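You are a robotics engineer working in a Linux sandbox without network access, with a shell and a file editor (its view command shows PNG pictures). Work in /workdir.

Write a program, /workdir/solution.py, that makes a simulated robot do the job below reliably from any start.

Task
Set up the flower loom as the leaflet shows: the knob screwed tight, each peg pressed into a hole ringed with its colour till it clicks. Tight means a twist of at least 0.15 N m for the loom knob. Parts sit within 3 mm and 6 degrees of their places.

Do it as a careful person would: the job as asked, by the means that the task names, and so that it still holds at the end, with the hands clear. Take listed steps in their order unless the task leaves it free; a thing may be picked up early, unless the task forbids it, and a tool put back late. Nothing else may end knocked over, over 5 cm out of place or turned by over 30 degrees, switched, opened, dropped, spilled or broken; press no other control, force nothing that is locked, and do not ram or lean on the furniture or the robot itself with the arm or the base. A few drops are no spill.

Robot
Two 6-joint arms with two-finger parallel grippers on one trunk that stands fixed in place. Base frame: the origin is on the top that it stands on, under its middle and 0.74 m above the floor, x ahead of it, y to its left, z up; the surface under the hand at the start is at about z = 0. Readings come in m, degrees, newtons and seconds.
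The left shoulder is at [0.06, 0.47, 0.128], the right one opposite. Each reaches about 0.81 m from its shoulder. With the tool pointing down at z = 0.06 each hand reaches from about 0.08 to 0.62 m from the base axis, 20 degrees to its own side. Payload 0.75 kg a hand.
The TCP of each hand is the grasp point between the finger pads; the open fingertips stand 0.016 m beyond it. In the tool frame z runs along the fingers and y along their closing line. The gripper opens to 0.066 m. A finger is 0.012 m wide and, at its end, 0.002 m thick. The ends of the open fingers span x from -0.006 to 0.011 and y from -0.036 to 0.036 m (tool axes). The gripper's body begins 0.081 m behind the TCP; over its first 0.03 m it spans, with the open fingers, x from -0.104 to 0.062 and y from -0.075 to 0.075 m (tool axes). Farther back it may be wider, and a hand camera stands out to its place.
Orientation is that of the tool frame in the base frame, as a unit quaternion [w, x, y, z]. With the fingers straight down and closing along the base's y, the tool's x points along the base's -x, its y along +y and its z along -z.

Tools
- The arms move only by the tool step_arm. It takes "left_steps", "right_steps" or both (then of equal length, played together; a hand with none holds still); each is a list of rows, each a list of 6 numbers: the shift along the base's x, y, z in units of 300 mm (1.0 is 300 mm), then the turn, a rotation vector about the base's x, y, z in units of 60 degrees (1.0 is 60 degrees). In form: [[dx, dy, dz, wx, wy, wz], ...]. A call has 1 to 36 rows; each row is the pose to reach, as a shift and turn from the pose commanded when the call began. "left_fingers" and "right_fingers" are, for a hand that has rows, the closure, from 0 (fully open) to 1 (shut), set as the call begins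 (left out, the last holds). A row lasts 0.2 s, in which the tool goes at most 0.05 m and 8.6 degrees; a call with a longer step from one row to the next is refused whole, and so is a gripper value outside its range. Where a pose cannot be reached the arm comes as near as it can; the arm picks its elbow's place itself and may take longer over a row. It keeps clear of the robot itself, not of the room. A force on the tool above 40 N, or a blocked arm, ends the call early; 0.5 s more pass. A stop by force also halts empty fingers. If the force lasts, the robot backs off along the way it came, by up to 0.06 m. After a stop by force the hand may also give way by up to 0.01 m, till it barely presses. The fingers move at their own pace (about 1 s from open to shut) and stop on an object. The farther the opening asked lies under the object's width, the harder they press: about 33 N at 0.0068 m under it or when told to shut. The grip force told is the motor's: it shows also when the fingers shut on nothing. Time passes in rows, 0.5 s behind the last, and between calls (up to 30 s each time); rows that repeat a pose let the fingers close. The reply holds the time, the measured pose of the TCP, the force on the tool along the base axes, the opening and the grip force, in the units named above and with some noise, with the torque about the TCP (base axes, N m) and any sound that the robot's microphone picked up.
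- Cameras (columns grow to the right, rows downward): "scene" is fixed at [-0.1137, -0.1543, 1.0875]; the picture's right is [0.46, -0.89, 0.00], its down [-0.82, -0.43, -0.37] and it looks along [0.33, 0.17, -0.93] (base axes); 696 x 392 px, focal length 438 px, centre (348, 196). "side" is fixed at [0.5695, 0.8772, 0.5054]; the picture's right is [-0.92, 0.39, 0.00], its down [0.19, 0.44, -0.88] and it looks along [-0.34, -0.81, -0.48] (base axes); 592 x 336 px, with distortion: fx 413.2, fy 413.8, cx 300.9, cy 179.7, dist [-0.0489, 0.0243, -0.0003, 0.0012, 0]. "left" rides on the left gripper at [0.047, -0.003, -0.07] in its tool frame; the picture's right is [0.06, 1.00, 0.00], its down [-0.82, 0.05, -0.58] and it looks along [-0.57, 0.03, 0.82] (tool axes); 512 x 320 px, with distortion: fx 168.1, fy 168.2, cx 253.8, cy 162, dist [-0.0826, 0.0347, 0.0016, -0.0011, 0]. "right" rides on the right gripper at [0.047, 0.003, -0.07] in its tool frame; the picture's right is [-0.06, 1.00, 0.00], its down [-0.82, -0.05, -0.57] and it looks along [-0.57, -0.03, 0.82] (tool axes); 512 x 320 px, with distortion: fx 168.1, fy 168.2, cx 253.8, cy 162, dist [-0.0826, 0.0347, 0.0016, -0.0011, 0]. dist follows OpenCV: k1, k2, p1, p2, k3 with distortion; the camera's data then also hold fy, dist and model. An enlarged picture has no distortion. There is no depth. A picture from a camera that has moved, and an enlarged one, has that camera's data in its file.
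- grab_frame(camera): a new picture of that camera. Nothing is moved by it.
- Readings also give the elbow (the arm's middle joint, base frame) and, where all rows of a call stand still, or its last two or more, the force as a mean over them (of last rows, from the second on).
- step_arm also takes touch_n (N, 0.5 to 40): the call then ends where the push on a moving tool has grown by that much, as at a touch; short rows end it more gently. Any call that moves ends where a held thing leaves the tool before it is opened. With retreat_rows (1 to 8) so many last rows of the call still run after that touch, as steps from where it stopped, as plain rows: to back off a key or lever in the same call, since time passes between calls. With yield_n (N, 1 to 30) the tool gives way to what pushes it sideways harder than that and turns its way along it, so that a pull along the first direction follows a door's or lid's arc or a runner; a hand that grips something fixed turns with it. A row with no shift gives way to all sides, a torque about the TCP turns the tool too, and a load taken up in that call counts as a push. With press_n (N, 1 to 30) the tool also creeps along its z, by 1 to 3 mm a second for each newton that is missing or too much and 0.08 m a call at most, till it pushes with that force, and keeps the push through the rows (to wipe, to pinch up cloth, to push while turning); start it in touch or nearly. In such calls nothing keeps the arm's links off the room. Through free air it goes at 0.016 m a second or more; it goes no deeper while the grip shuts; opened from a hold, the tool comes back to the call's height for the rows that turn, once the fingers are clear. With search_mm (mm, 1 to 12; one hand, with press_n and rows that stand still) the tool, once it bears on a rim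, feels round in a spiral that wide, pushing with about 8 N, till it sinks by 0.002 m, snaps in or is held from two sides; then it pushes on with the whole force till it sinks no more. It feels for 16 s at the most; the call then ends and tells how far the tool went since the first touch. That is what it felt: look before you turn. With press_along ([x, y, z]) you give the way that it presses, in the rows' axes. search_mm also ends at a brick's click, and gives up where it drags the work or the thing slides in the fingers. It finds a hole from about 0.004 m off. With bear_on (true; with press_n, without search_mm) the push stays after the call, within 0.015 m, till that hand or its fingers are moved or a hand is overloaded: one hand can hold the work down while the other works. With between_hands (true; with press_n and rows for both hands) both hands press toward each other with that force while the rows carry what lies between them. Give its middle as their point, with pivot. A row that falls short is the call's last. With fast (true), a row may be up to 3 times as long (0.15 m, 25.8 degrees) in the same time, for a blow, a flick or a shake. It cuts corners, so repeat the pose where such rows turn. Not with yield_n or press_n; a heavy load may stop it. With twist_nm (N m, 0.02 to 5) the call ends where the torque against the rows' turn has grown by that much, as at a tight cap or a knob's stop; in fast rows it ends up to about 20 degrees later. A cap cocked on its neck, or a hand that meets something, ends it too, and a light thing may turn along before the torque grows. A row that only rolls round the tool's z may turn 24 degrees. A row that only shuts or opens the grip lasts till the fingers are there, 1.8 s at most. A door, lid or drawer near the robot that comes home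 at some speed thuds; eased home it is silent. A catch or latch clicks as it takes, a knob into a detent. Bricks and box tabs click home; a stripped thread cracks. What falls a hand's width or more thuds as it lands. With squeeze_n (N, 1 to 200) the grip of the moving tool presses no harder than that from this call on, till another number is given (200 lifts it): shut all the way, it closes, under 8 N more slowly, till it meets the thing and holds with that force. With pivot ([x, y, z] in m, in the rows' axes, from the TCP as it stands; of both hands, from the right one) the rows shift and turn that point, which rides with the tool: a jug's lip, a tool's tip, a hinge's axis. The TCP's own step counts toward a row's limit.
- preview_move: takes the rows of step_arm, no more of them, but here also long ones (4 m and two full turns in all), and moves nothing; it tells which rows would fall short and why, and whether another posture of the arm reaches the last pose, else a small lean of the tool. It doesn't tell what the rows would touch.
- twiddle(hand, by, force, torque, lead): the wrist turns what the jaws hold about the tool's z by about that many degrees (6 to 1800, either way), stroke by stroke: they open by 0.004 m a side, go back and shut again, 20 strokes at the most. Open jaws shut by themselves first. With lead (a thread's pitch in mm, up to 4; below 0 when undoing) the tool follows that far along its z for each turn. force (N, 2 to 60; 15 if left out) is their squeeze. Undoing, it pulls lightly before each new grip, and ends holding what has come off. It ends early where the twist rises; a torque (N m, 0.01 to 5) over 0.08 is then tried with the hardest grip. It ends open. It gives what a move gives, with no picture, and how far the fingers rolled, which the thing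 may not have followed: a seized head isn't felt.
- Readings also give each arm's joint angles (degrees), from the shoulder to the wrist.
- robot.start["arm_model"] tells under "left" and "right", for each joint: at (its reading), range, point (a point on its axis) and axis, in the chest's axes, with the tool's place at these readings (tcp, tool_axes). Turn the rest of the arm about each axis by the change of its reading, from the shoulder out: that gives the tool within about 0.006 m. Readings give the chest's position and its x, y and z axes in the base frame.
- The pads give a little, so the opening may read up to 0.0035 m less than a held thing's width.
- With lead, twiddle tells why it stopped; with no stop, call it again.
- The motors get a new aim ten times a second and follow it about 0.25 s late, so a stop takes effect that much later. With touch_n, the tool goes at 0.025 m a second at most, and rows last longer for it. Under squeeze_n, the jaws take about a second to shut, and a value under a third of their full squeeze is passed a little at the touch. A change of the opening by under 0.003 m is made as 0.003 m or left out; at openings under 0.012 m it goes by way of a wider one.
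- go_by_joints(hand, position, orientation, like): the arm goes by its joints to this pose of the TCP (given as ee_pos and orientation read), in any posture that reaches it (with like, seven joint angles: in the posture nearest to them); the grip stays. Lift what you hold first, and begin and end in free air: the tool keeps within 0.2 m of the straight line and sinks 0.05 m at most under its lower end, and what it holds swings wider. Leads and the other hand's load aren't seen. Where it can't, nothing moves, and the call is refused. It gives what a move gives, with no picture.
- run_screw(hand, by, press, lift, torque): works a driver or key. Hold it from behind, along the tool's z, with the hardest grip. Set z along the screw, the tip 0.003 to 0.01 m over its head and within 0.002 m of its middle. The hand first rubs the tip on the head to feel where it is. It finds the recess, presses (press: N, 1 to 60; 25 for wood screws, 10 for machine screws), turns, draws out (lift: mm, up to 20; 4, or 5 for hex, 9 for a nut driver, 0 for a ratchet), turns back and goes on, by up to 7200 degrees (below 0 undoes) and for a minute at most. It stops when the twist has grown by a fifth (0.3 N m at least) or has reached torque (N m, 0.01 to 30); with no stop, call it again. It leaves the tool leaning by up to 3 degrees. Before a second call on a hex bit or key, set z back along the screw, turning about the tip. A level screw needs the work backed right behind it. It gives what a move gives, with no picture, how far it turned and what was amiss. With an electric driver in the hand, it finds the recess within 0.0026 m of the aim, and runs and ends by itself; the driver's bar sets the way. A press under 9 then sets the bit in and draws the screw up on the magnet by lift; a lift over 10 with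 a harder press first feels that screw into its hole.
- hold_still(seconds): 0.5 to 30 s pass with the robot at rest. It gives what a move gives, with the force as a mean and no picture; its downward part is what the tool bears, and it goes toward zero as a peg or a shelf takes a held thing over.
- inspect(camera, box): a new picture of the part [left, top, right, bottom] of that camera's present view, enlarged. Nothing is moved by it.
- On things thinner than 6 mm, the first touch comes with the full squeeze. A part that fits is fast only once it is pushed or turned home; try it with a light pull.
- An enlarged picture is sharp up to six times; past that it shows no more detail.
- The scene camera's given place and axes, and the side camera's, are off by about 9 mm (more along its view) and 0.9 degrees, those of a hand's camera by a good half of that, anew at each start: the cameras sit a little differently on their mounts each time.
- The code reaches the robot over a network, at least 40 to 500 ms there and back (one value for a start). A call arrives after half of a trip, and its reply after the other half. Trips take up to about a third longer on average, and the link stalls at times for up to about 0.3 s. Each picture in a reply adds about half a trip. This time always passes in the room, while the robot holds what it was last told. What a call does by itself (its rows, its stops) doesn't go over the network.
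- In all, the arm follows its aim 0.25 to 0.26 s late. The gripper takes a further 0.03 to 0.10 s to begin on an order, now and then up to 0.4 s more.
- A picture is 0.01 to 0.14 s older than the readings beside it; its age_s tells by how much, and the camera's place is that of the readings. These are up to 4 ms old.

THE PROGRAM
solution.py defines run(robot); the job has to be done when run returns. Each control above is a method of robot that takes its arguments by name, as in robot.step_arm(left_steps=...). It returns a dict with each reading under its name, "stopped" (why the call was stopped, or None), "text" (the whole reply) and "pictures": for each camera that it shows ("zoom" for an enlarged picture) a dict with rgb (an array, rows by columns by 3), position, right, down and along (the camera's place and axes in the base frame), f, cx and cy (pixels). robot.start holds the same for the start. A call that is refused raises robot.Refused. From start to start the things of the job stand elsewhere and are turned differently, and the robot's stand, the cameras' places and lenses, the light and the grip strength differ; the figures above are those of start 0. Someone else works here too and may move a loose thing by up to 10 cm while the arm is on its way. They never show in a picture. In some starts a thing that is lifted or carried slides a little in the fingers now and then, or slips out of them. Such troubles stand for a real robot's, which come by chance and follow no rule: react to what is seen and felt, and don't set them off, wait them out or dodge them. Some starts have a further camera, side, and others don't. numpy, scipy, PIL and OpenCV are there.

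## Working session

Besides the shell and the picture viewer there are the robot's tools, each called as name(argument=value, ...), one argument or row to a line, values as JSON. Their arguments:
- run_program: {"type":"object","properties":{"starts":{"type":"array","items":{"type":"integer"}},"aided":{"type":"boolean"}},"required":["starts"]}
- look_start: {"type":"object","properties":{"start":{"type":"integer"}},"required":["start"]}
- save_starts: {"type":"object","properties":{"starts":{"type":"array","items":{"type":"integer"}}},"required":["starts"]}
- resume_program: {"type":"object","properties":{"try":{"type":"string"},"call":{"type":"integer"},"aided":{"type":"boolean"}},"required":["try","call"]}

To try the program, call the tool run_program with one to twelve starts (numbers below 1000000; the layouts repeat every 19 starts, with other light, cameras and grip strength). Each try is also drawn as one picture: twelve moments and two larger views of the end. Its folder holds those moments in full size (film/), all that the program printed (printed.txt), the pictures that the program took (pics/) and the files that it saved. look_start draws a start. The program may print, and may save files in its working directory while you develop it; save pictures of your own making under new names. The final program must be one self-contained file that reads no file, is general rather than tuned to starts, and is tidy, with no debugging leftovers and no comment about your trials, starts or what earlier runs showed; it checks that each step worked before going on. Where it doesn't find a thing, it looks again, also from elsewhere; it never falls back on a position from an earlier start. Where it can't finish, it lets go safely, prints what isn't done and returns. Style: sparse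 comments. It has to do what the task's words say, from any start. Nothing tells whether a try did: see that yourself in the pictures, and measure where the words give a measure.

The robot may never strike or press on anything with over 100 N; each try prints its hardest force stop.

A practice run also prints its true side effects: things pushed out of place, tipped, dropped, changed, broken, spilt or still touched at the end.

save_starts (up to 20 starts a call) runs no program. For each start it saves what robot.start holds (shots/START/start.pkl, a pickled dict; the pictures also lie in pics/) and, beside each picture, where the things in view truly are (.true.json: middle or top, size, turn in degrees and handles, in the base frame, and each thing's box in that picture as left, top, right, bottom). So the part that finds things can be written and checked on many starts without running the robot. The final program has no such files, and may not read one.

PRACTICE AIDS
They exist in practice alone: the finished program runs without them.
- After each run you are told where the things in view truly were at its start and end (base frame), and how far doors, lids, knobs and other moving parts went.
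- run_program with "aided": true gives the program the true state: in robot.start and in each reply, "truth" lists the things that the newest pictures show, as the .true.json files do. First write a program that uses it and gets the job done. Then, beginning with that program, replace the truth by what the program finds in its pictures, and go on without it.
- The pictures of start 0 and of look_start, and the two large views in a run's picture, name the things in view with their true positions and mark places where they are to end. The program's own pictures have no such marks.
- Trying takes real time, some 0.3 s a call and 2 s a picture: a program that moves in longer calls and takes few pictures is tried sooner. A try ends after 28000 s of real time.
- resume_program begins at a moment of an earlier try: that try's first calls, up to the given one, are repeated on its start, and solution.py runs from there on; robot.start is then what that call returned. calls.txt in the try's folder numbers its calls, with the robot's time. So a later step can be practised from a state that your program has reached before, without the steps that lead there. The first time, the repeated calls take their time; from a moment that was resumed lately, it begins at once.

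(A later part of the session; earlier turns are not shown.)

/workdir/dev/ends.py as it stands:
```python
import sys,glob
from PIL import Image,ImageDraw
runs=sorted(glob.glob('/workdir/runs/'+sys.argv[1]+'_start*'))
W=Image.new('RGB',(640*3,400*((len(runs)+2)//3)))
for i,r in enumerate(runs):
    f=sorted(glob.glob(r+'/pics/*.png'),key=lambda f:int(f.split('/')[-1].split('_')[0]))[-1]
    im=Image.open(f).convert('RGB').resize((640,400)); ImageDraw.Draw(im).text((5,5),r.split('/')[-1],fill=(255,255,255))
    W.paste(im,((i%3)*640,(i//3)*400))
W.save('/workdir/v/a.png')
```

View /workdir/v/a.png

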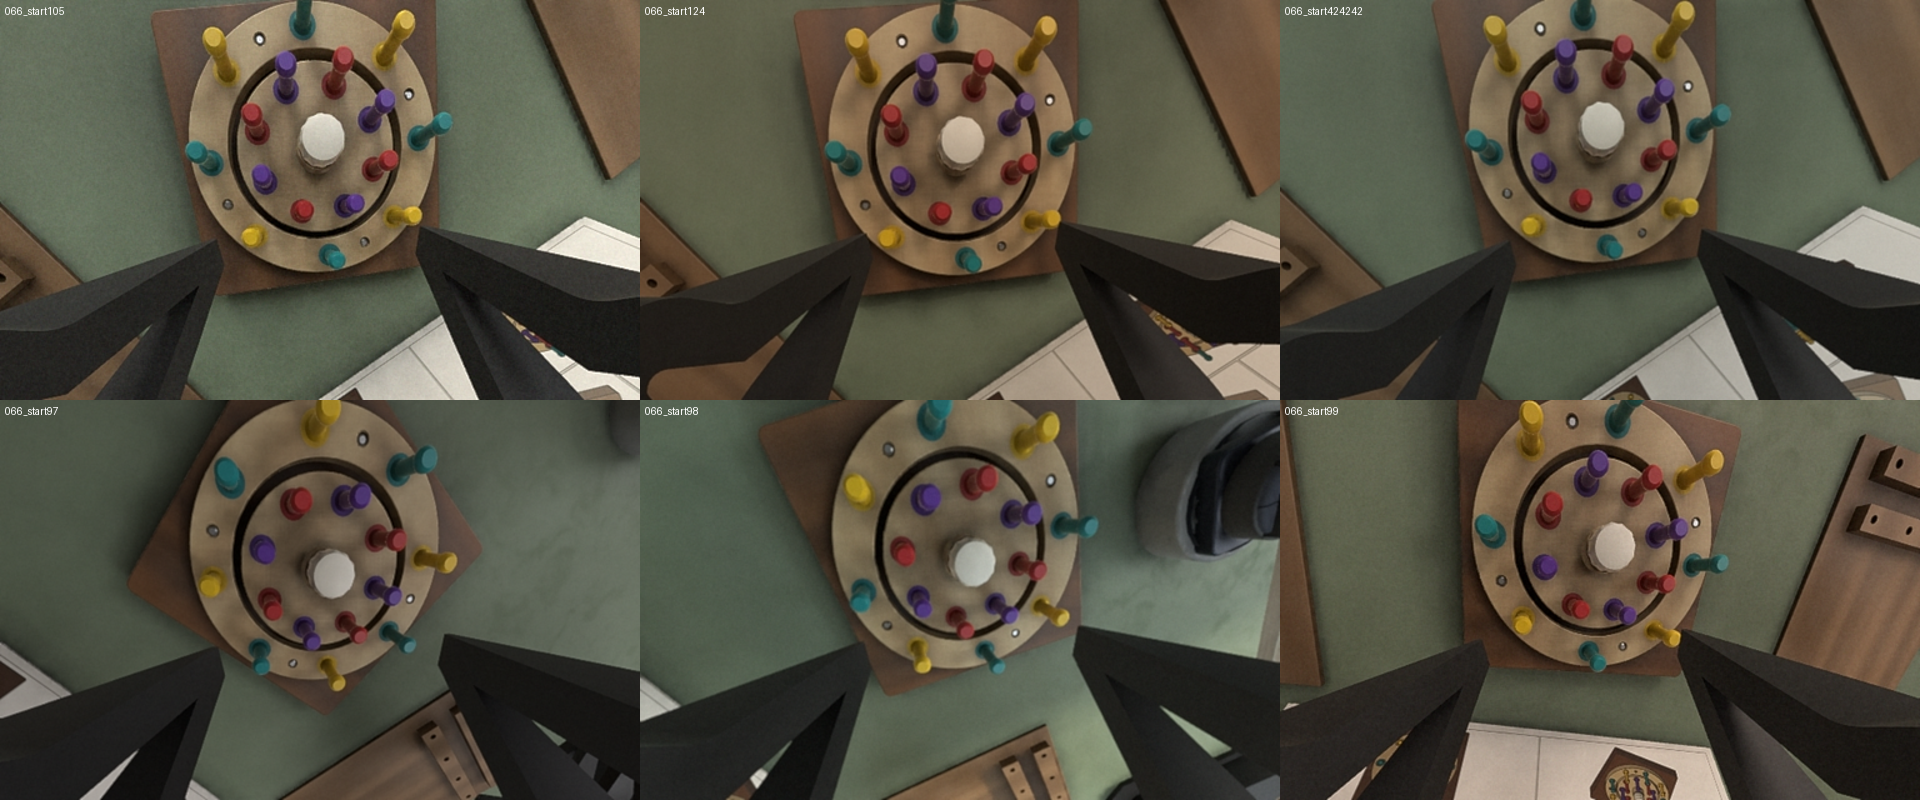

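run_program(
  starts=[100,101,102,104,106,107],
)

```text
start 100: the program ran to its end; ended at 2597 s after 1175 calls; force stops 1, the hardest at 43 N; side effects: none; picture: runs/067_start100/film.png
truly, at the start (base frame, m): loom base middle [0.341, -0.008, 0.035], turned 62.0 degrees; loom ring middle [0.41, 0.351, 0.013], turned -2.0 degrees; loom disc middle [0.375, -0.25, 0.021], turned 97.0 degrees; loom knob middle [0.416, -0.401, 0.014], turned -75.0 degrees; loom peg middle [0.155, -0.195, 0.006], turned 119.0 degrees; loom peg middle [0.249, 0.279, 0.024], turned -88.0 degrees; loom peg middle [0.115, 0.351, 0.006], turned 8.0 degrees; loom peg middle [0.479, -0.262, 0.012], turned -111.0 degrees; loom peg middle [0.27, 0.207, 0.006], turned 172.0 degrees; loom peg middle [0.303, -0.348, 0.012], turned 179.0 degrees; loom peg middle [0.267, -0.217, 0.012], turned -10.0 degrees; loom peg middle [0.267, 0.396, 0.012], turned -9.0 degrees; loom peg middle [0.159, 0.239, 0.006], turned -24.0 degrees; loom peg middle [0.242, -0.183, 0.01], turned -165.0 degrees; loom peg middle [0.291, 0.415, 0.012], turned -125.0 degrees; loom peg middle [0.092, -0.283, 0.006], turned -77.0 degrees
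truly, at the end (base frame, m): loom base middle [0.341, -0.006, 0.035], turned 61.0 degrees; loom ring middle [0.341, -0.006, 0.035], turned -29.0 degrees; loom disc middle [0.341, -0.006, 0.043], turned 151.0 degrees; loom knob middle [0.341, -0.006, 0.068], turned 50.0 degrees; loom peg middle [0.377, 0.06, 0.055], turned -62.0 degrees; loom peg middle [0.269, -0.028, 0.055], turned -13.0 degrees; loom peg middle [0.407, -0.042, 0.055], turned 86.0 degrees; loom peg middle [0.413, 0.015, 0.055], turned 24.0 degrees; loom peg middle [0.305, -0.072, 0.055], turned 49.0 degrees; loom peg middle [0.32, 0.066, 0.055], turned -4.0 degrees; loom peg middle [0.275, 0.03, 0.055], turned -120.0 degrees; loom peg middle [0.362, -0.078, 0.055], turned 33.0 degrees; loom peg middle [0.384, -0.011, 0.055], turned 52.0 degrees; loom peg middle [0.375, 0.02, 0.055], turned 1.0 degrees; loom peg middle [0.337, -0.049, 0.055], turned 72.0 degrees; loom peg middle [0.314, 0.027, 0.055], turned -82.0 degrees
Could not press in red peg 2 this time: a red peg is not where it should be.
Could not clear the left hand this time: the left arm was stopped: stopped in row 2 (left hand): the force on the tool passed its limit at 43 N (the readings are from after the stop) (hand on the other arm); the commanded pose is now the measured one.
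Could not press in red peg 4 this time: the right arm was stopped: out of reach.
Could not press in red peg 4 this time: no way for the right hand to [ 0.027 -0.134  0.071].
Could not press in red peg 4 this time: no way for the right hand to [ 0.027 -0.134  0.071].
Could not press in red peg 4 this time: no way for the right hand to [ 0.027 -0.134  0.071].
The loom is set up.

start 101: the program ran to its end; ended at 2210 s after 970 calls; force stops 0; side effects: none; picture: runs/067_start101/film.png
truly, at the start (base frame, m): loom base middle [0.241, -0.004, 0.035], turned 172.0 degrees; loom ring middle [0.449, 0.403, 0.013], turned 119.0 degrees; loom disc middle [0.445, -0.204, 0.021], turned 23.0 degrees; loom knob middle [0.463, -0.34, 0.016], turned -114.0 degrees; loom peg middle [0.105, -0.231, 0.006], turned -69.0 degrees; loom peg middle [0.208, 0.392, 0.006], turned 169.0 degrees; loom peg middle [0.117, 0.24, 0.006], turned -67.0 degrees; loom peg middle [0.342, -0.292, 0.012], turned 86.0 degrees; loom peg middle [0.378, 0.211, 0.01], turned -78.0 degrees; loom peg middle [0.391, -0.3, 0.012], turned 1.0 degrees; loom peg middle [0.328, -0.349, 0.012], turned 63.0 degrees; loom peg middle [0.363, 0.247, 0.012], turned -56.0 degrees; loom peg middle [0.224, 0.145, 0.006], turned 88.0 degrees; loom peg middle [0.393, -0.356, 0.012], turned 147.0 degrees; loom peg middle [0.312, 0.283, 0.012], turned 3.0 degrees; loom peg middle [0.173, -0.207, 0.006], turned 26.0 degrees
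truly, at the end (base frame, m): loom base middle [0.24, -0.008, 0.035], turned 171.0 degrees; loom ring middle [0.24, -0.008, 0.035], turned 81.0 degrees; loom disc middle [0.24, -0.008, 0.043], turned 81.0 degrees; loom knob middle [0.24, -0.008, 0.068], turned -63.0 degrees; loom peg middle [0.166, 0.003, 0.055], turned -171.0 degrees; loom peg middle [0.284, -0.069, 0.055], turned 29.0 degrees; loom peg middle [0.314, -0.02, 0.055], turned 70.0 degrees; loom peg middle [0.3, 0.036, 0.055], turned -64.0 degrees; loom peg middle [0.228, -0.083, 0.055], turned 69.0 degrees; loom peg middle [0.195, 0.052, 0.055], turned -74.0 degrees; loom peg middle [0.251, 0.066, 0.055], turned -77.0 degrees; loom peg middle [0.179, -0.053, 0.055], turned 89.0 degrees; loom peg middle [0.198, -0.018, 0.055], turned -26.0 degrees; loom peg middle [0.203, 0.014, 0.055], turned -85.0 degrees; loom peg middle [0.25, -0.05, 0.055], turned 64.0 degrees; loom peg middle [0.262, 0.029, 0.055], turned -35.0 degrees
Could not press in red peg 3 this time: a red peg is not where it should be.
The loom is set up.

start 102: the program ran to its end; ended at 2115 s after 1045 calls; force stops 0; side effects: none; picture: runs/067_start102/film.png
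truly, at the start (base frame, m): loom base middle [0.37, 0.012, 0.035], turned 36.0 degrees; loom ring middle [0.458, 0.348, 0.013], turned -84.0 degrees; loom disc middle [0.462, -0.309, 0.021], turned -70.0 degrees; loom knob middle [0.331, -0.421, 0.013], turned -146.0 degrees; loom peg middle [0.226, -0.201, 0.01], turned 24.0 degrees; loom peg middle [0.458, 0.203, 0.008], turned -49.0 degrees; loom peg middle [0.065, 0.219, 0.006], turned -88.0 degrees; loom peg middle [0.345, -0.262, 0.012], turned 18.0 degrees; loom peg middle [0.281, 0.22, 0.012], turned -77.0 degrees; loom peg middle [0.43, -0.418, 0.008], turned -85.0 degrees; loom peg middle [0.314, -0.245, 0.012], turned 13.0 degrees; loom peg middle [0.266, 0.384, 0.03], turned -45.0 degrees; loom peg middle [0.165, 0.214, 0.006], turned 118.0 degrees; loom peg middle [0.518, -0.408, 0.008], turned -64.0 degrees; loom peg middle [0.248, 0.224, 0.012], turned 115.0 degrees; loom peg middle [0.146, -0.269, 0.006], turned -135.0 degrees
truly, at the end (base frame, m): loom base middle [0.369, 0.012, 0.035], turned 35.0 degrees; loom ring middle [0.368, 0.011, 0.035], turned -145.0 degrees; loom disc middle [0.368, 0.011, 0.043], turned -55.0 degrees; loom knob middle [0.369, 0.012, 0.068], turned 92.0 degrees; loom peg middle [0.43, 0.054, 0.055], turned 54.0 degrees; loom peg middle [0.442, -0.001, 0.055], turned 63.0 degrees; loom peg middle [0.411, -0.05, 0.055], turned 52.0 degrees; loom peg middle [0.294, 0.025, 0.055], turned -26.0 degrees; loom peg middle [0.307, -0.032, 0.055], turned 85.0 degrees; loom peg middle [0.381, 0.085, 0.055], turned -128.0 degrees; loom peg middle [0.325, 0.073, 0.055], turned -44.0 degrees; loom peg middle [0.355, -0.062, 0.055], turned 66.0 degrees; loom peg middle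 [0.405, -0.012, 0.055], turned 56.0 degrees; loom peg middle [0.359, 0.053, 0.055], turned -66.0 degrees; loom peg middle [0.345, -0.025, 0.055], turned 23.0 degrees; loom peg middle [0.326, 0.002, 0.055], turned -72.0 degrees
Could not put on the disc this time: the right arm was stopped: stopped in row 7 (right hand): the held thing left the tool; the commanded pose is now the measured one.
Could not clear the right hand this time: the disc slipped out of the right hand.
Could not put on the knob this time: the knob is not where it was.
The loom is set up.

start 104: the program ran to its end; ended at 1955 s after 934 calls; force stops 0; side effects: none; picture: runs/067_start104/film.png
truly, at the start (base frame, m): loom base middle [0.327, 0.021, 0.035], turned -128.0 degrees; loom ring middle [0.504, 0.338, 0.013], turned 172.0 degrees; loom disc middle [0.509, -0.27, 0.021], turned 96.0 degrees; loom knob middle [0.312, -0.386, 0.016], turned 150.0 degrees; loom peg middle [0.088, -0.229, 0.006], turned -147.0 degrees; loom peg middle [0.265, 0.373, 0.012], turned -9.0 degrees; loom peg middle [0.152, 0.277, 0.006], turned -122.0 degrees; loom peg middle [0.209, -0.374, 0.008], turned -176.0 degrees; loom peg middle [0.246, 0.222, 0.012], turned 95.0 degrees; loom peg middle [0.504, -0.394, 0.011], turned -46.0 degrees; loom peg middle [0.416, -0.249, 0.012], turned -100.0 degrees; loom peg middle [0.312, 0.386, 0.012], turned 10.0 degrees; loom peg middle [0.147, 0.365, 0.006], turned 121.0 degrees; loom peg middle [0.335, -0.23, 0.012], turned -41.0 degrees; loom peg middle [0.349, 0.241, 0.012], turned 118.0 degrees; loom peg middle [0.123, -0.321, 0.006], turned -7.0 degrees
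truly, at the end (base frame, m): loom base middle [0.32, 0.029, 0.035], turned -128.0 degrees; loom ring middle [0.32, 0.029, 0.035], turned 142.0 degrees; loom disc middle [0.32, 0.029, 0.043], turned 141.0 degrees; loom knob middle [0.32, 0.029, 0.068], turned -154.0 degrees; loom peg middle [0.367, 0.088, 0.055], turned -59.0 degrees; loom peg middle [0.246, 0.02, 0.055], turned 60.0 degrees; loom peg middle [0.379, -0.018, 0.055], turned 55.0 degrees; loom peg middle [0.395, 0.037, 0.055], turned -21.0 degrees; loom peg middle [0.273, -0.03, 0.055], turned 27.0 degrees; loom peg middle [0.311, 0.103, 0.055], turned -66.0 degrees; loom peg middle [0.261, 0.075, 0.055], turned -32.0 degrees; loom peg middle [0.329, -0.046, 0.055], turned 25.0 degrees; loom peg middle [0.362, 0.017, 0.055], turned 68.0 degrees; loom peg middle [0.3, 0.066, 0.055], turned -70.0 degrees; loom peg middle [0.308, -0.013, 0.055], turned 117.0 degrees; loom peg middle [0.358, 0.05, 0.055], turned -62.0 degrees
The loom is set up.

start 106: the program ran to its end; ended at 1965 s after 1022 calls; force stops 1, the hardest at 40 N; side effects: none; picture: runs/067_start106/film.png
truly, at the start (base frame, m): loom base middle [0.341, 0.028, 0.035], turned 58.0 degrees; loom ring middle [0.488, 0.385, 0.012], turned -12.0 degrees; loom disc middle [0.407, -0.198, 0.021], turned 25.0 degrees; loom knob middle [0.448, -0.365, 0.016], turned -109.0 degrees; loom peg middle [0.143, -0.308, 0.006], turned -76.0 degrees; loom peg middle [0.284, 0.296, 0.032], turned -90.0 degrees; loom peg middle [0.235, 0.203, 0.01], turned -135.0 degrees; loom peg middle [0.312, -0.201, 0.012], turned 6.0 degrees; loom peg middle [0.194, 0.418, 0.006], turned -4.0 degrees; loom peg middle [0.277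, -0.39, 0.012], turned 81.0 degrees; loom peg middle [0.224, -0.417, 0.006], turned 68.0 degrees; loom peg middle [0.263, 0.265, 0.012], turned -17.0 degrees; loom peg middle [0.178, 0.304, 0.006], turned 64.0 degrees; loom peg middle [0.149, -0.373, 0.006], turned -159.0 degrees; loom peg middle [0.323, 0.492, 0.006], turned -100.0 degrees; loom peg middle [0.109, -0.18, 0.006], turned 150.0 degrees
truly, at the end (base frame, m): loom base middle [0.341, 0.027, 0.035], turned 58.0 degrees; loom ring middle [0.341, 0.027, 0.035], turned -33.0 degrees; loom disc middle [0.341, 0.027, 0.043], turned 57.0 degrees; loom knob middle [0.341, 0.027, 0.068], turned -68.0 degrees; loom peg middle [0.278, 0.067, 0.055], turned -64.0 degrees; loom peg middle [0.325, 0.1, 0.055], turned 37.0 degrees; loom peg middle [0.3, -0.036, 0.055], turned 72.0 degrees; loom peg middle [0.414, 0.043, 0.055], turned -70.0 degrees; loom peg middle [0.404, -0.014, 0.055], turned -96.0 degrees; loom peg middle [0.268, 0.011, 0.055], turned -52.0 degrees; loom peg middle [0.381, 0.09, 0.055], turned -11.0 degrees; loom peg middle [0.357, -0.046, 0.055], turned 56.0 degrees; loom peg middle [0.333, -0.016, 0.055], turned 48.0 degrees; loom peg middle [0.376, 0.051, 0.055], turned -86.0 degrees; loom peg middle [0.299, 0.034, 0.055], turned -117.0 degrees; loom peg middle [0.365, -0.009, 0.055], turned -43.0 degrees
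Could not press in red peg 3 this time: the right arm was stopped: stopped in row 2 (right hand): the force on the tool passed its limit at 40 N (the readings are from after the stop); the commanded pose is now the measured one.
Could not press in red peg 4 this time: the fingers missed the peg.
The loom is set up.

start 107: the program ran to its end; ended at 2110 s after 1035 calls; force stops 0; side effects: none; picture: runs/067_start107/film.png
truly, at the start (base frame, m): loom base middle [0.237, -0.048, 0.035], turned -80.0 degrees; loom ring middle [0.363, 0.27, 0.013], turned -90.0 degrees; loom disc middle [0.39, -0.268, 0.021], turned 106.0 degrees; loom knob middle [0.333, -0.401, 0.016], turned 158.0 degrees; loom peg middle [0.08, -0.282, 0.006], turned 177.0 degrees; loom peg middle [0.211, 0.238, 0.012], turned -12.0 degrees; loom peg middle [0.038, 0.182, 0.006], turned 69.0 degrees; loom peg middle [0.299, -0.238, 0.008], turned 119.0 degrees; loom peg middle [0.189, 0.386, 0.008], turned 71.0 degrees; loom peg middle [0.474, -0.444, 0.008], turned 36.0 degrees; loom peg middle [0.289, -0.356, 0.012], turned 169.0 degrees; loom peg middle [0.255, 0.254, 0.012], turned -7.0 degrees; loom peg middle [0.161, 0.241, 0.006], turned 175.0 degrees; loom peg middle [0.218, -0.385, 0.012], turned -174.0 degrees; loom peg middle [0.363, 0.393, 0.006], turned 63.0 degrees; loom peg middle [0.127, -0.331, 0.006], turned -89.0 degrees
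truly, at the end (base frame, m): loom base middle [0.236, -0.046, 0.035], turned -81.0 degrees; loom ring middle [0.236, -0.045, 0.035], turned -171.0 degrees; loom disc middle [0.236, -0.046, 0.043], turned 100.0 degrees; loom knob middle [0.236, -0.046, 0.068], turned -153.0 degrees; loom peg middle [0.162, -0.057, 0.055], turned -90.0 degrees; loom peg middle [0.192, -0.106, 0.055], turned 81.0 degrees; loom peg middle [0.248, -0.119, 0.055], turned 60.0 degrees; loom peg middle [0.175, -0.002, 0.055], turned -21.0 degrees; loom peg middle [0.31, -0.033, 0.055], turned 72.0 degrees; loom peg middle [0.28, 0.016, 0.055], turned -17.0 degrees; loom peg middle [0.224, 0.029, 0.055], turned -38.0 degrees; loom peg middle [0.297, -0.089, 0.055], turned 68.0 degrees; loom peg middle [0.259, -0.082, 0.055], turned 54.0 degrees; loom peg middle [0.246, -0.004, 0.055], turned -84.0 degrees; loom peg middle [0.2, -0.069, 0.055], turned 172.0 degrees; loom peg middle [0.278, -0.056, 0.055], turned -60.0 degrees
The loom is set up.
```

```bash
cd /workdir && python3 dev/ends.py 067 && cat dev/pk.py && cat runs/067_start100/printed.txt | cut -c1-250 && grep -n -i "stop\|refus" runs/067_start100/calls.txt | head; awk '{print $4}' runs/067_start100/calls.txt | sort | uniq -c; grep -n go_by runs/067_start100/calls.txt
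```

```text
import sys
from off import *
# pk.py cols scale RUN:t,t,t ...
ims=[]
for a in sys.argv[3:]:
    run,ts=a.split(':'); S=shots_of(run)
    for t in ts.split(','):
        if '-' in t: sel=[s for s in S if float(t.split('-')[0])<=s[0]<=float(t.split('-')[1])]
        else: sel=[min(S,key=lambda s:abs(s[0]-float(t)))]
        for s,f in sel:
            im=np.array(Image.open(f).convert('RGB')); cv2.putText(im,f'{run[4:]} {s}',(5,15),0,.5,(255,255,0)); ims.append(im)
M(ims,'a',int(sys.argv[1]),float(sys.argv[2]))
Could not press in red peg 2 this time: a red peg is not where it should be.
Could not clear the left hand this time: the left arm was stopped: stopped in row 2 (left hand): the force on the tool passed its limit at 43 N (the readings are from after the stop) (hand on the other arm); the commanded pose is now the measured one
Could not press in red peg 4 this time: the right arm was stopped: out of reach.
Could not press in red peg 4 this time: no way for the right hand to [ 0.027 -0.134  0.071].
Could not press in red peg 4 this time: no way for the right hand to [ 0.027 -0.134  0.071].
Could not press in red peg 4 this time: no way for the right hand to [ 0.027 -0.134  0.071].
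The loom is set up.
      4 go_by_joints
    299 inspect
    872 step_arm
1:1 0.9 s go_by_joints
3:3 5.1 s go_by_joints
527:527 1161.2 s go_by_joints
646:646 1416.9 s go_by_joints
```

View /workdir/v/a.png

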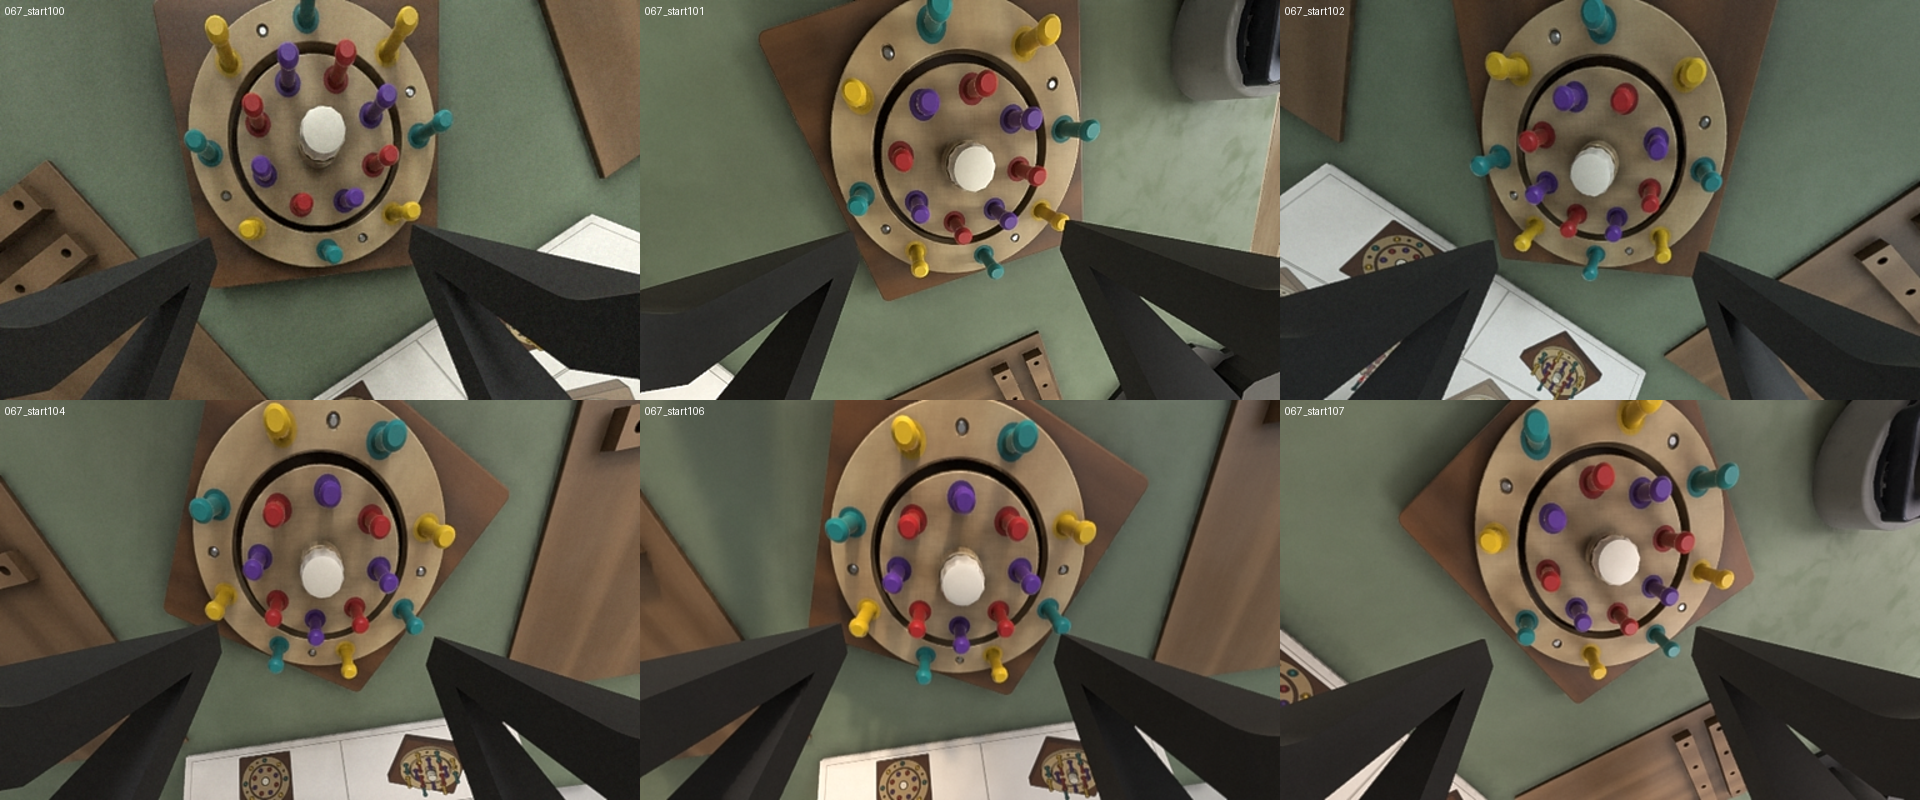

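```bash
cd /workdir && sed -n 505,532p runs/067_start100/calls.txt | tr '\n' ';'; echo; cd dev; python3 pk.py 3 1 067_start100:1115-1175; sed -n 1,290p ../src/d_arm.py
```

```text
505 1117.7 s step_arm;506 1122.3 s step_arm;507 1122.6 s inspect;508 1127.2 s step_arm;509 1127.5 s inspect;510 1129.2 s step_arm;511 1131.2 s step_arm;512 1131.6 s inspect;513 1133.7 s step_arm;514 1135.5 s step_arm;515 1137.5 s step_arm;516 1143.7 s step_arm;517 1145.8 s step_arm;518 1146.1 s inspect;519 1147.5 s step_arm;520 1149.4 s step_arm;521 1151.8 s step_arm;522 1153.8 s step_arm;523 1155.3 s step_arm;524 1156.5 s step_arm;525 1158.1 s step_arm;526 1160.1 s step_arm;527 1161.2 s go_by_joints;528 1165.8 s step_arm;529 1170.7 s step_arm;530 1174.4 s step_arm;531 1174.8 s inspect;532 1178.0 s step_arm;


# ---------------------------------------------------------------- arms

JOINTS = [0, 1, 3, 4, 5, 6]
OPEN = 66 * MM
TIP = np.array([3, 0, 15]) * MM
PADS = TIP - UP * 7.5 * MM
AHEAD = 10 * DEG


def hand_balls():
    """The shut hand as balls in the tool frame: place, radius and the side of the finger that each rides on."""
    balls = []
    for side, z in itertools.product((1, -1), np.r_[15:-9:-2, -13:-62:-7]):
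        r = 0 if z > -10 else 5
        low, high = (np.interp(-z, [-15, 0, 20, 60], edge) for edge in ([-2.5, -7.5, -15, -28], [8.5, 11.5, 16.5, 28]))
        inner, outer = .14 * (15 - z), 1.7 + .47 * (15 - z)
        for x in np.linspace(low + r, high - r, int((high - low) / (3 + r)) + 1):
            balls += [(x, side * y, z, r, side) for y in (inner + r, outer - r)]
    balls += [(x, y, -88, 20, 0) for x in (-12, 12) for y in range(-60, 61, 20)]
    balls += [(x, 0, z, 20, 0) for x in (28, 44) for z in (-88, -100)]
    balls += [(x, y, z, 20, 0) for x in (-40, -60, -80, -100) for y in (-6, 6) for z in (-106, -128)]
    balls += [(0, 0, z, 35, 0) for z in range(-125, -230, -25)]
    return np.array(balls) * [MM, MM, MM, MM, 1]


HAND = hand_balls()
HAND_BODY = np.r_[np.flatnonzero(HAND[:, 2] < -20 * MM), len(HAND) + np.arange(11)]


def hand_at(T, opening):
    places = HAND[:, :3] + np.outer(HAND[:, 4], [0, opening / 2, 0])
    return np.c_[apply(T, places), HAND[:, 3]]


class Arm:
    """Poses and `q` are calibrated ones; `aim` is the command, in the motors' own angles."""

    STIFFNESS = np.array([43, 265, 227, 10.4, 37, 10.4])

    def __init__(self, robot, name):
        self.robot, self.name = robot, name
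        start, model = robot.start, robot.start['arm_model'][name]
        chest = np.array(start['chest position'])
        self.zero = np.radians(model['at'])[JOINTS]
        self.limits = np.radians(model['range'])[JOINTS]
        self.points = np.array(model['point'])[JOINTS] + chest
        self.axes = np.array([unit(model['axis'][j]) for j in JOINTS])
        x, _, z = model['tool_axes']
        self.home = pose(axes(x, z), model['tcp'] + chest)
        self.shoulder = self.points[1]
        self.side = np.sign(self.shoulder[1])
        self.lens = start['pictures'][name]
        self.given_mount = inv(self.home) @ camera_pose(self.lens)
        self.mount = self.given_mount.copy()
        self.offset = np.zeros(6)
        self.aim = self.zero.copy()
        self.slack = np.zeros(6)
        self.bias = np.zeros(6)
        self.held, self.grip = None, np.eye(4)
        self.tint = (0, 0)
        self.heard, self.gripping = '', False
        self.adrift, self.parked = True, False
        self.read(start)

    def chain(self, q):
        T, points, spin = np.eye(4), [], []
        for p, a, angle in zip(self.points, self.axes, q - self.zero):
            points.append(T[:3, :3] @ p + T[:3, 3])
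            spin.append(T[:3, :3] @ a)
            R = rot(a * angle)
            T = T @ pose(R, p - R @ p)
        return T @ self.home, np.array(points), np.array(spin)

    def fk(self, q):
        return self.chain(q)[0]

    def jacobian(self, q):
        T, points, spin = self.chain(q)
        return T, np.vstack([np.cross(spin, T[:3, 3] - points).T, spin.T])

    def ik(self, T, margin=6 * DEG):
        """The posture with the elbow up and the wrist bent down, or None."""
        upper, fore = self.points[2] - self.shoulder, self.points[4] - self.points[2]
        a, b = dist(upper, 0), dist(fore, 0)
        wrist = T[:3, 3] - dist(self.home[:3, 3], self.points[4]) * T[:3, 2] - self.shoulder
        span = dist(wrist, 0)
        if not .1 < span < (a + b) * (1 - margin / 15):
            return None
        rise = np.arcsin(wrist[2] / span)
        high = rise + np.arccos((a * a + span * span - b * b) / (2 * a * span))
        low = rise - np.arccos((b * b + span * span - a * a) / (2 * b * span))
        bearing = np.arctan2(wrist[1], wrist[0])
        lift = np.arctan2(upper[2], upper[:2] @ unit(fore[:2])) - high
        forearm = rot(UP * bearing) @ rot([0, -low, 0])
        z, x = T[:3, 2] @ forearm, T[:3, 0] @ forearm
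        roll, bend = np.arctan2(-z[1], -z[2]), np.arccos(np.clip(z[0], -1, 1))
        x = x @ rot([-roll, 0, 0]) @ rot([0, bend, 0])
        q = np.array([bearing * self.axes[0, 2], self.zero[1] + lift, self.zero[2] + np.arcsin(fore[2] / b) - low - lift,
                      roll * self.axes[3] @ -unit(fore), bend, np.arctan2(x[1], -x[2]) * self.axes[5] @ self.home[:3, 2]])
        inside = (q > self.limits[:, 0] + margin) & (q < self.limits[:, 1] - margin)
        return q if inside.all() and bend > 3 * margin and abs(roll) < 130 * DEG else None

    def polished(self, q, T):
        F, J = self.jacobian(q)
        return q + np.linalg.solve(J, difference(T, F))

    def balls(self, q, opening=None):
        T, joints, _ = self.chain(q)
        links = np.vstack([np.linspace(joints[1], joints[2], 7), np.linspace(joints[2], joints[4], 7)])[3:]
        load = self.held.balls(T @ self.grip) if self.held else np.zeros((0, 4))
        radii = np.where(dist(links, joints[2]) < .02, 55, 35) * MM
        return np.vstack([hand_at(T, self.width if opening is None else opening), np.c_[links, radii], load])

    def refined(self, q, T):
        """Joint readings sharpened by a pose reading."""
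        F, J = self.jacobian(q)
        weight = 1 / np.r_[[.12 * MM] * 3, [.06 * DEG] * 3]
        A = np.vstack([J * weight[:, None], np.eye(6) / (.06 * DEG)])
        return q + np.linalg.lstsq(A, np.r_[difference(T, F) * weight, np.zeros(6)], rcond=None)[0]

    def read(self, reply):
        get = lambda key: reply[f'{self.name}_{key}']
        T = pose(quaternion_matrix(get('orientation')), get('ee_pos'))
        self.motors = self.refined(np.radians(get('joint angles'))[JOINTS], T)
        self.width, self.force = get('gripper_width'), np.array(get('ft_force'))
        self.twist = -T[:3, 2] @ get('ft_torque')
        self.reply = self.listen(reply)

    def listen(self, reply):
        self.heard += ' '.join(line for line in reply.get('text', '').splitlines() if line.startswith('heard'))
        return reply

    @property
    def clicked(self):
        return self.heard.rfind('snap') > self.heard.rfind('pop')

    @property
    def q(self):
        return self.motors + self.offset

    @property
    def T(self):
        return self.fk(self.q)

    def stretch(self, q):
        return dist(self.chain(q)[1][4, :2], self.shoulder[:2])

    def sag(self, q):
        """Where the joints rest, beside their command, but for friction."""
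        return np.array([0, 2.2 * self.stretch(q), .5, 0, 0, 0]) * DEG + self.bias

    def friction(self, q):
        return np.array([.11, .25 + self.stretch(q), .35, .15, .15, .15]) * DEG

    @property
    def goal(self):
        """The posture in which the present command should leave a free arm."""
        return self.aim + self.sag(self.aim) - self.slack + self.offset

    def anchor(self):
        """Rows are relative to the last command; this makes that command a known one."""
        self.bias = np.zeros(6)
        self.aim = self.motors - self.sag(self.motors)
        T = self.fk(self.aim)
        self.read(self.robot.go_by_joints(hand=self.name, position=T[:3, 3].tolist(), orientation=quaternion(T).tolist()))
        self.slack = np.clip(self.aim + self.sag(self.aim) - self.motors, -self.friction(self.aim), self.friction(self.aim))
        self.adrift = False

    def lose_track(self):
        """After a stop the command is the pose at which the arm was then."""
        self.bias, self.slack, self.adrift = np.zeros(6), np.zeros(6), True
        self.aim = self.motors - self.sag(self.motors) * (.5 if self.reply['stopped'] else 1)

    def play(self, aims, opening=None, **options):
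        if opening is not None:
            options[f'{self.name}_fingers'], self.gripping = float(np.clip(1 - opening / OPEN, 0, 1)), opening == 0
        for k in range(0, len(aims), 36):
            part, before = aims[k:k + 36], self.fk(self.aim)
            rows = [(difference(self.fk(q), before) / np.repeat([.3, 60 * DEG], 3)).tolist() for q in part]
            self.read(self.robot.step_arm(**{f'{self.name}_steps': rows}, **options))
            if self.reply['stopped'] or 'out of reach' in self.reply['text']:
                self.lose_track()
                raise Stopped(f'the {self.name} arm was stopped: {self.reply["stopped"] or "out of reach"}')
            band = self.friction(part[-1])
            for aim in part:
                self.aim, self.slack = aim, np.clip(self.slack + aim - self.aim, -band, band)
        return self.reply

    def follow(self, postures, speed=.2, rest=2, **options):
        """Runs through postures with a soft start and end, leading each joint by its friction."""
        path = np.array([self.goal, *postures])
        fine = np.concatenate([np.linspace(a, b, 6, endpoint=False) for a, b in zip(path, path[1:])] + [path[-1:]])
        poses = [self.fk(q) for q in fine]
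        steps = np.array([difference(b, a) for a, b in zip(poses, poses[1:])])
        turn_rate = min(34, 10 + 150 * speed) * DEG
        seconds = np.maximum(dist(steps[:, :3], 0) / min(speed, .17), dist(steps[:, 3:], 0) / turn_rate)
        clock = np.r_[0, np.cumsum(np.maximum(seconds, np.abs(np.diff(fine, axis=0)).max(1) / (50 * DEG)) + 1e-9)]
        n = int(np.ceil(clock[-1] / .2))
        pace = np.ones(1) if n < 2 else np.r_[.5, np.ones(n - 1), .5]
        ticks = np.r_[0, np.cumsum(pace)] / pace.sum() * clock[-1]
        marks = np.array([np.interp(ticks, clock, column) for column in fine.T]).T - self.offset
        aims, slack = [self.aim], self.slack
        for before, q in zip(marks, marks[1:]):
            band = self.friction(q)
            slack = np.clip(slack + (q - before) * band / (.12 * DEG), -band, band)
            aim = q - self.sag(q) + slack
            step = difference(self.fk(aim), self.fk(aims[-1]))
            aims += [(aims[-1] + aim) / 2] * int(dist(step[:3], 0) > .047 or dist(step[3:], 0) > 8 * DEG) + [aim]
        return self.play(aims[1:] + aims[-1:] * rest, **options)

    def straight(self, T, q=None):
        start = self.fk(self.goal if q is None else q)
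        d = difference(T, start)
        n = int(max(dist(d[:3], 0) / .012, dist(d[3:], 0) / (8 * DEG))) + 1
        poses = [nudged(start, d * k / n) for k in range(1, n + 1)]
        postures = [self.ik(P, margin=DEG) for P in poses]
        if any(q is None for q in postures):
            return None
        return [self.polished(q, P) for q, P in zip(postures, poses)]

    def line(self, T, speed=.1, **options):
        postures = self.straight(T)
        if postures is None:
            raise Failed(f'the {self.name} hand cannot reach {np.round(T[:3, 3], 3)}')
        return self.follow(postures, speed, **options)

    def stiffness(self):
        """Along the tool's z, in N/m."""
        T, J = self.jacobian(self.q)
        return T[:3, 2] @ np.linalg.solve(J[:3] / self.STIFFNESS @ J[:3].T, T[:3, 2])

    def creep(self, T):
        """A line along the tool's z that may meet something: the stiffer the arm is here, the slower."""
        with suppress(Stopped):
            self.line(T, np.clip(50 / self.stiffness(), .005, .025), touch_n=22)

    def miss(self, T, point=TIP):
        return apply(inv(T) @ self.T, point) - point

    def glide(self, T, speed=.04, **options):
        """A slow line through free air; what the joints fall short by is made up for in the next moves."""
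        self.line(T, speed, **options)
        self.bias = self.bias + .6 * (self.q - self.goal)

    def line_up(self, T, way, across, point=TIP):
        """Comes along `way` to T, and comes again while a point of the tool ends out of line."""
        for attempt in range(4):
            if attempt:
                self.line(shifted(T, -way * 10 * MM), .06, rest=1)
            self.glide(T)
            if dist(np.cross(apply(self.T, point) - apply(T, point), way), 0) < across * (1 + attempt / 5):
                return

    def lean(self, q, force, rest=2, rocking=0.):
        """Commands the posture q with so much more as makes the soft joints push with that force."""
        F, J = self.jacobian(q)
        q = q + J.T @ np.r_[force, np.cross(F[:3, :3] @ TIP, force)] / self.STIFFNESS
        sways = [q + np.eye(6)[4] * rocking * way for way in (1, -1) if rocking]
        return self.follow(sways + [q], .015 if rocking else .03, rest)

    def press(self, T, force):
        """Pushes down to T, rocking a little so that nothing jams; True if something clicked."""
        with suppress(Stopped):
            self.lean(self.polished(self.ik(T, DEG), T), -force * UP, 3, .7 * DEG)
        note('  press', force, (self.T - T)[:3, 3] * 1e3, self.force, self.width * 1e3, self.heard)
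        return self.clicked

    def relax(self, q, force):
        """Commands q with a slight push down instead of the lead on friction, towards which the joints would creep."""
        self.play([q - self.offset - self.sag(q) - self.jacobian(q)[1][2] * force / self.STIFFNESS] * 2)

    def roll(self, angle, step=8 * DEG, rest=2):
        """Turns the tool by its last joint, while the softest joints keep the middle of the pads in place."""
        n, turn = int(abs(angle) / step) + 1, np.eye(6)[5] * angle * np.sign(self.axes[5] @ self.home[:3, 2])
        T, J = self.jacobian(self.aim)
        give = (J[:3] / self.STIFFNESS).T
        aims = [self.aim + turn * k / n for k in [*range(1, n + 1)] + [n] * rest]
        self.play([q + give @ np.linalg.solve(J[:3] @ give, apply(T - self.fk(q), PADS)) for q in aims])

    def fingers(self, opening, **options):
        rows = 2 + int(5 * abs(opening - self.width) / OPEN)
        return self.play([self.aim] * rows, opening, **options)

    def viewpoint(self, target, R, distance):
        """The pose with orientation R from which the target shows clear of the fingers."""
        return pose(R, target - R @ (np.array([-np.sin(AHEAD), 0, np.cos(AHEAD)]) * distance + self.mount[:3, 3]))

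    def look(self, point=None, radius=None, box=None):
```

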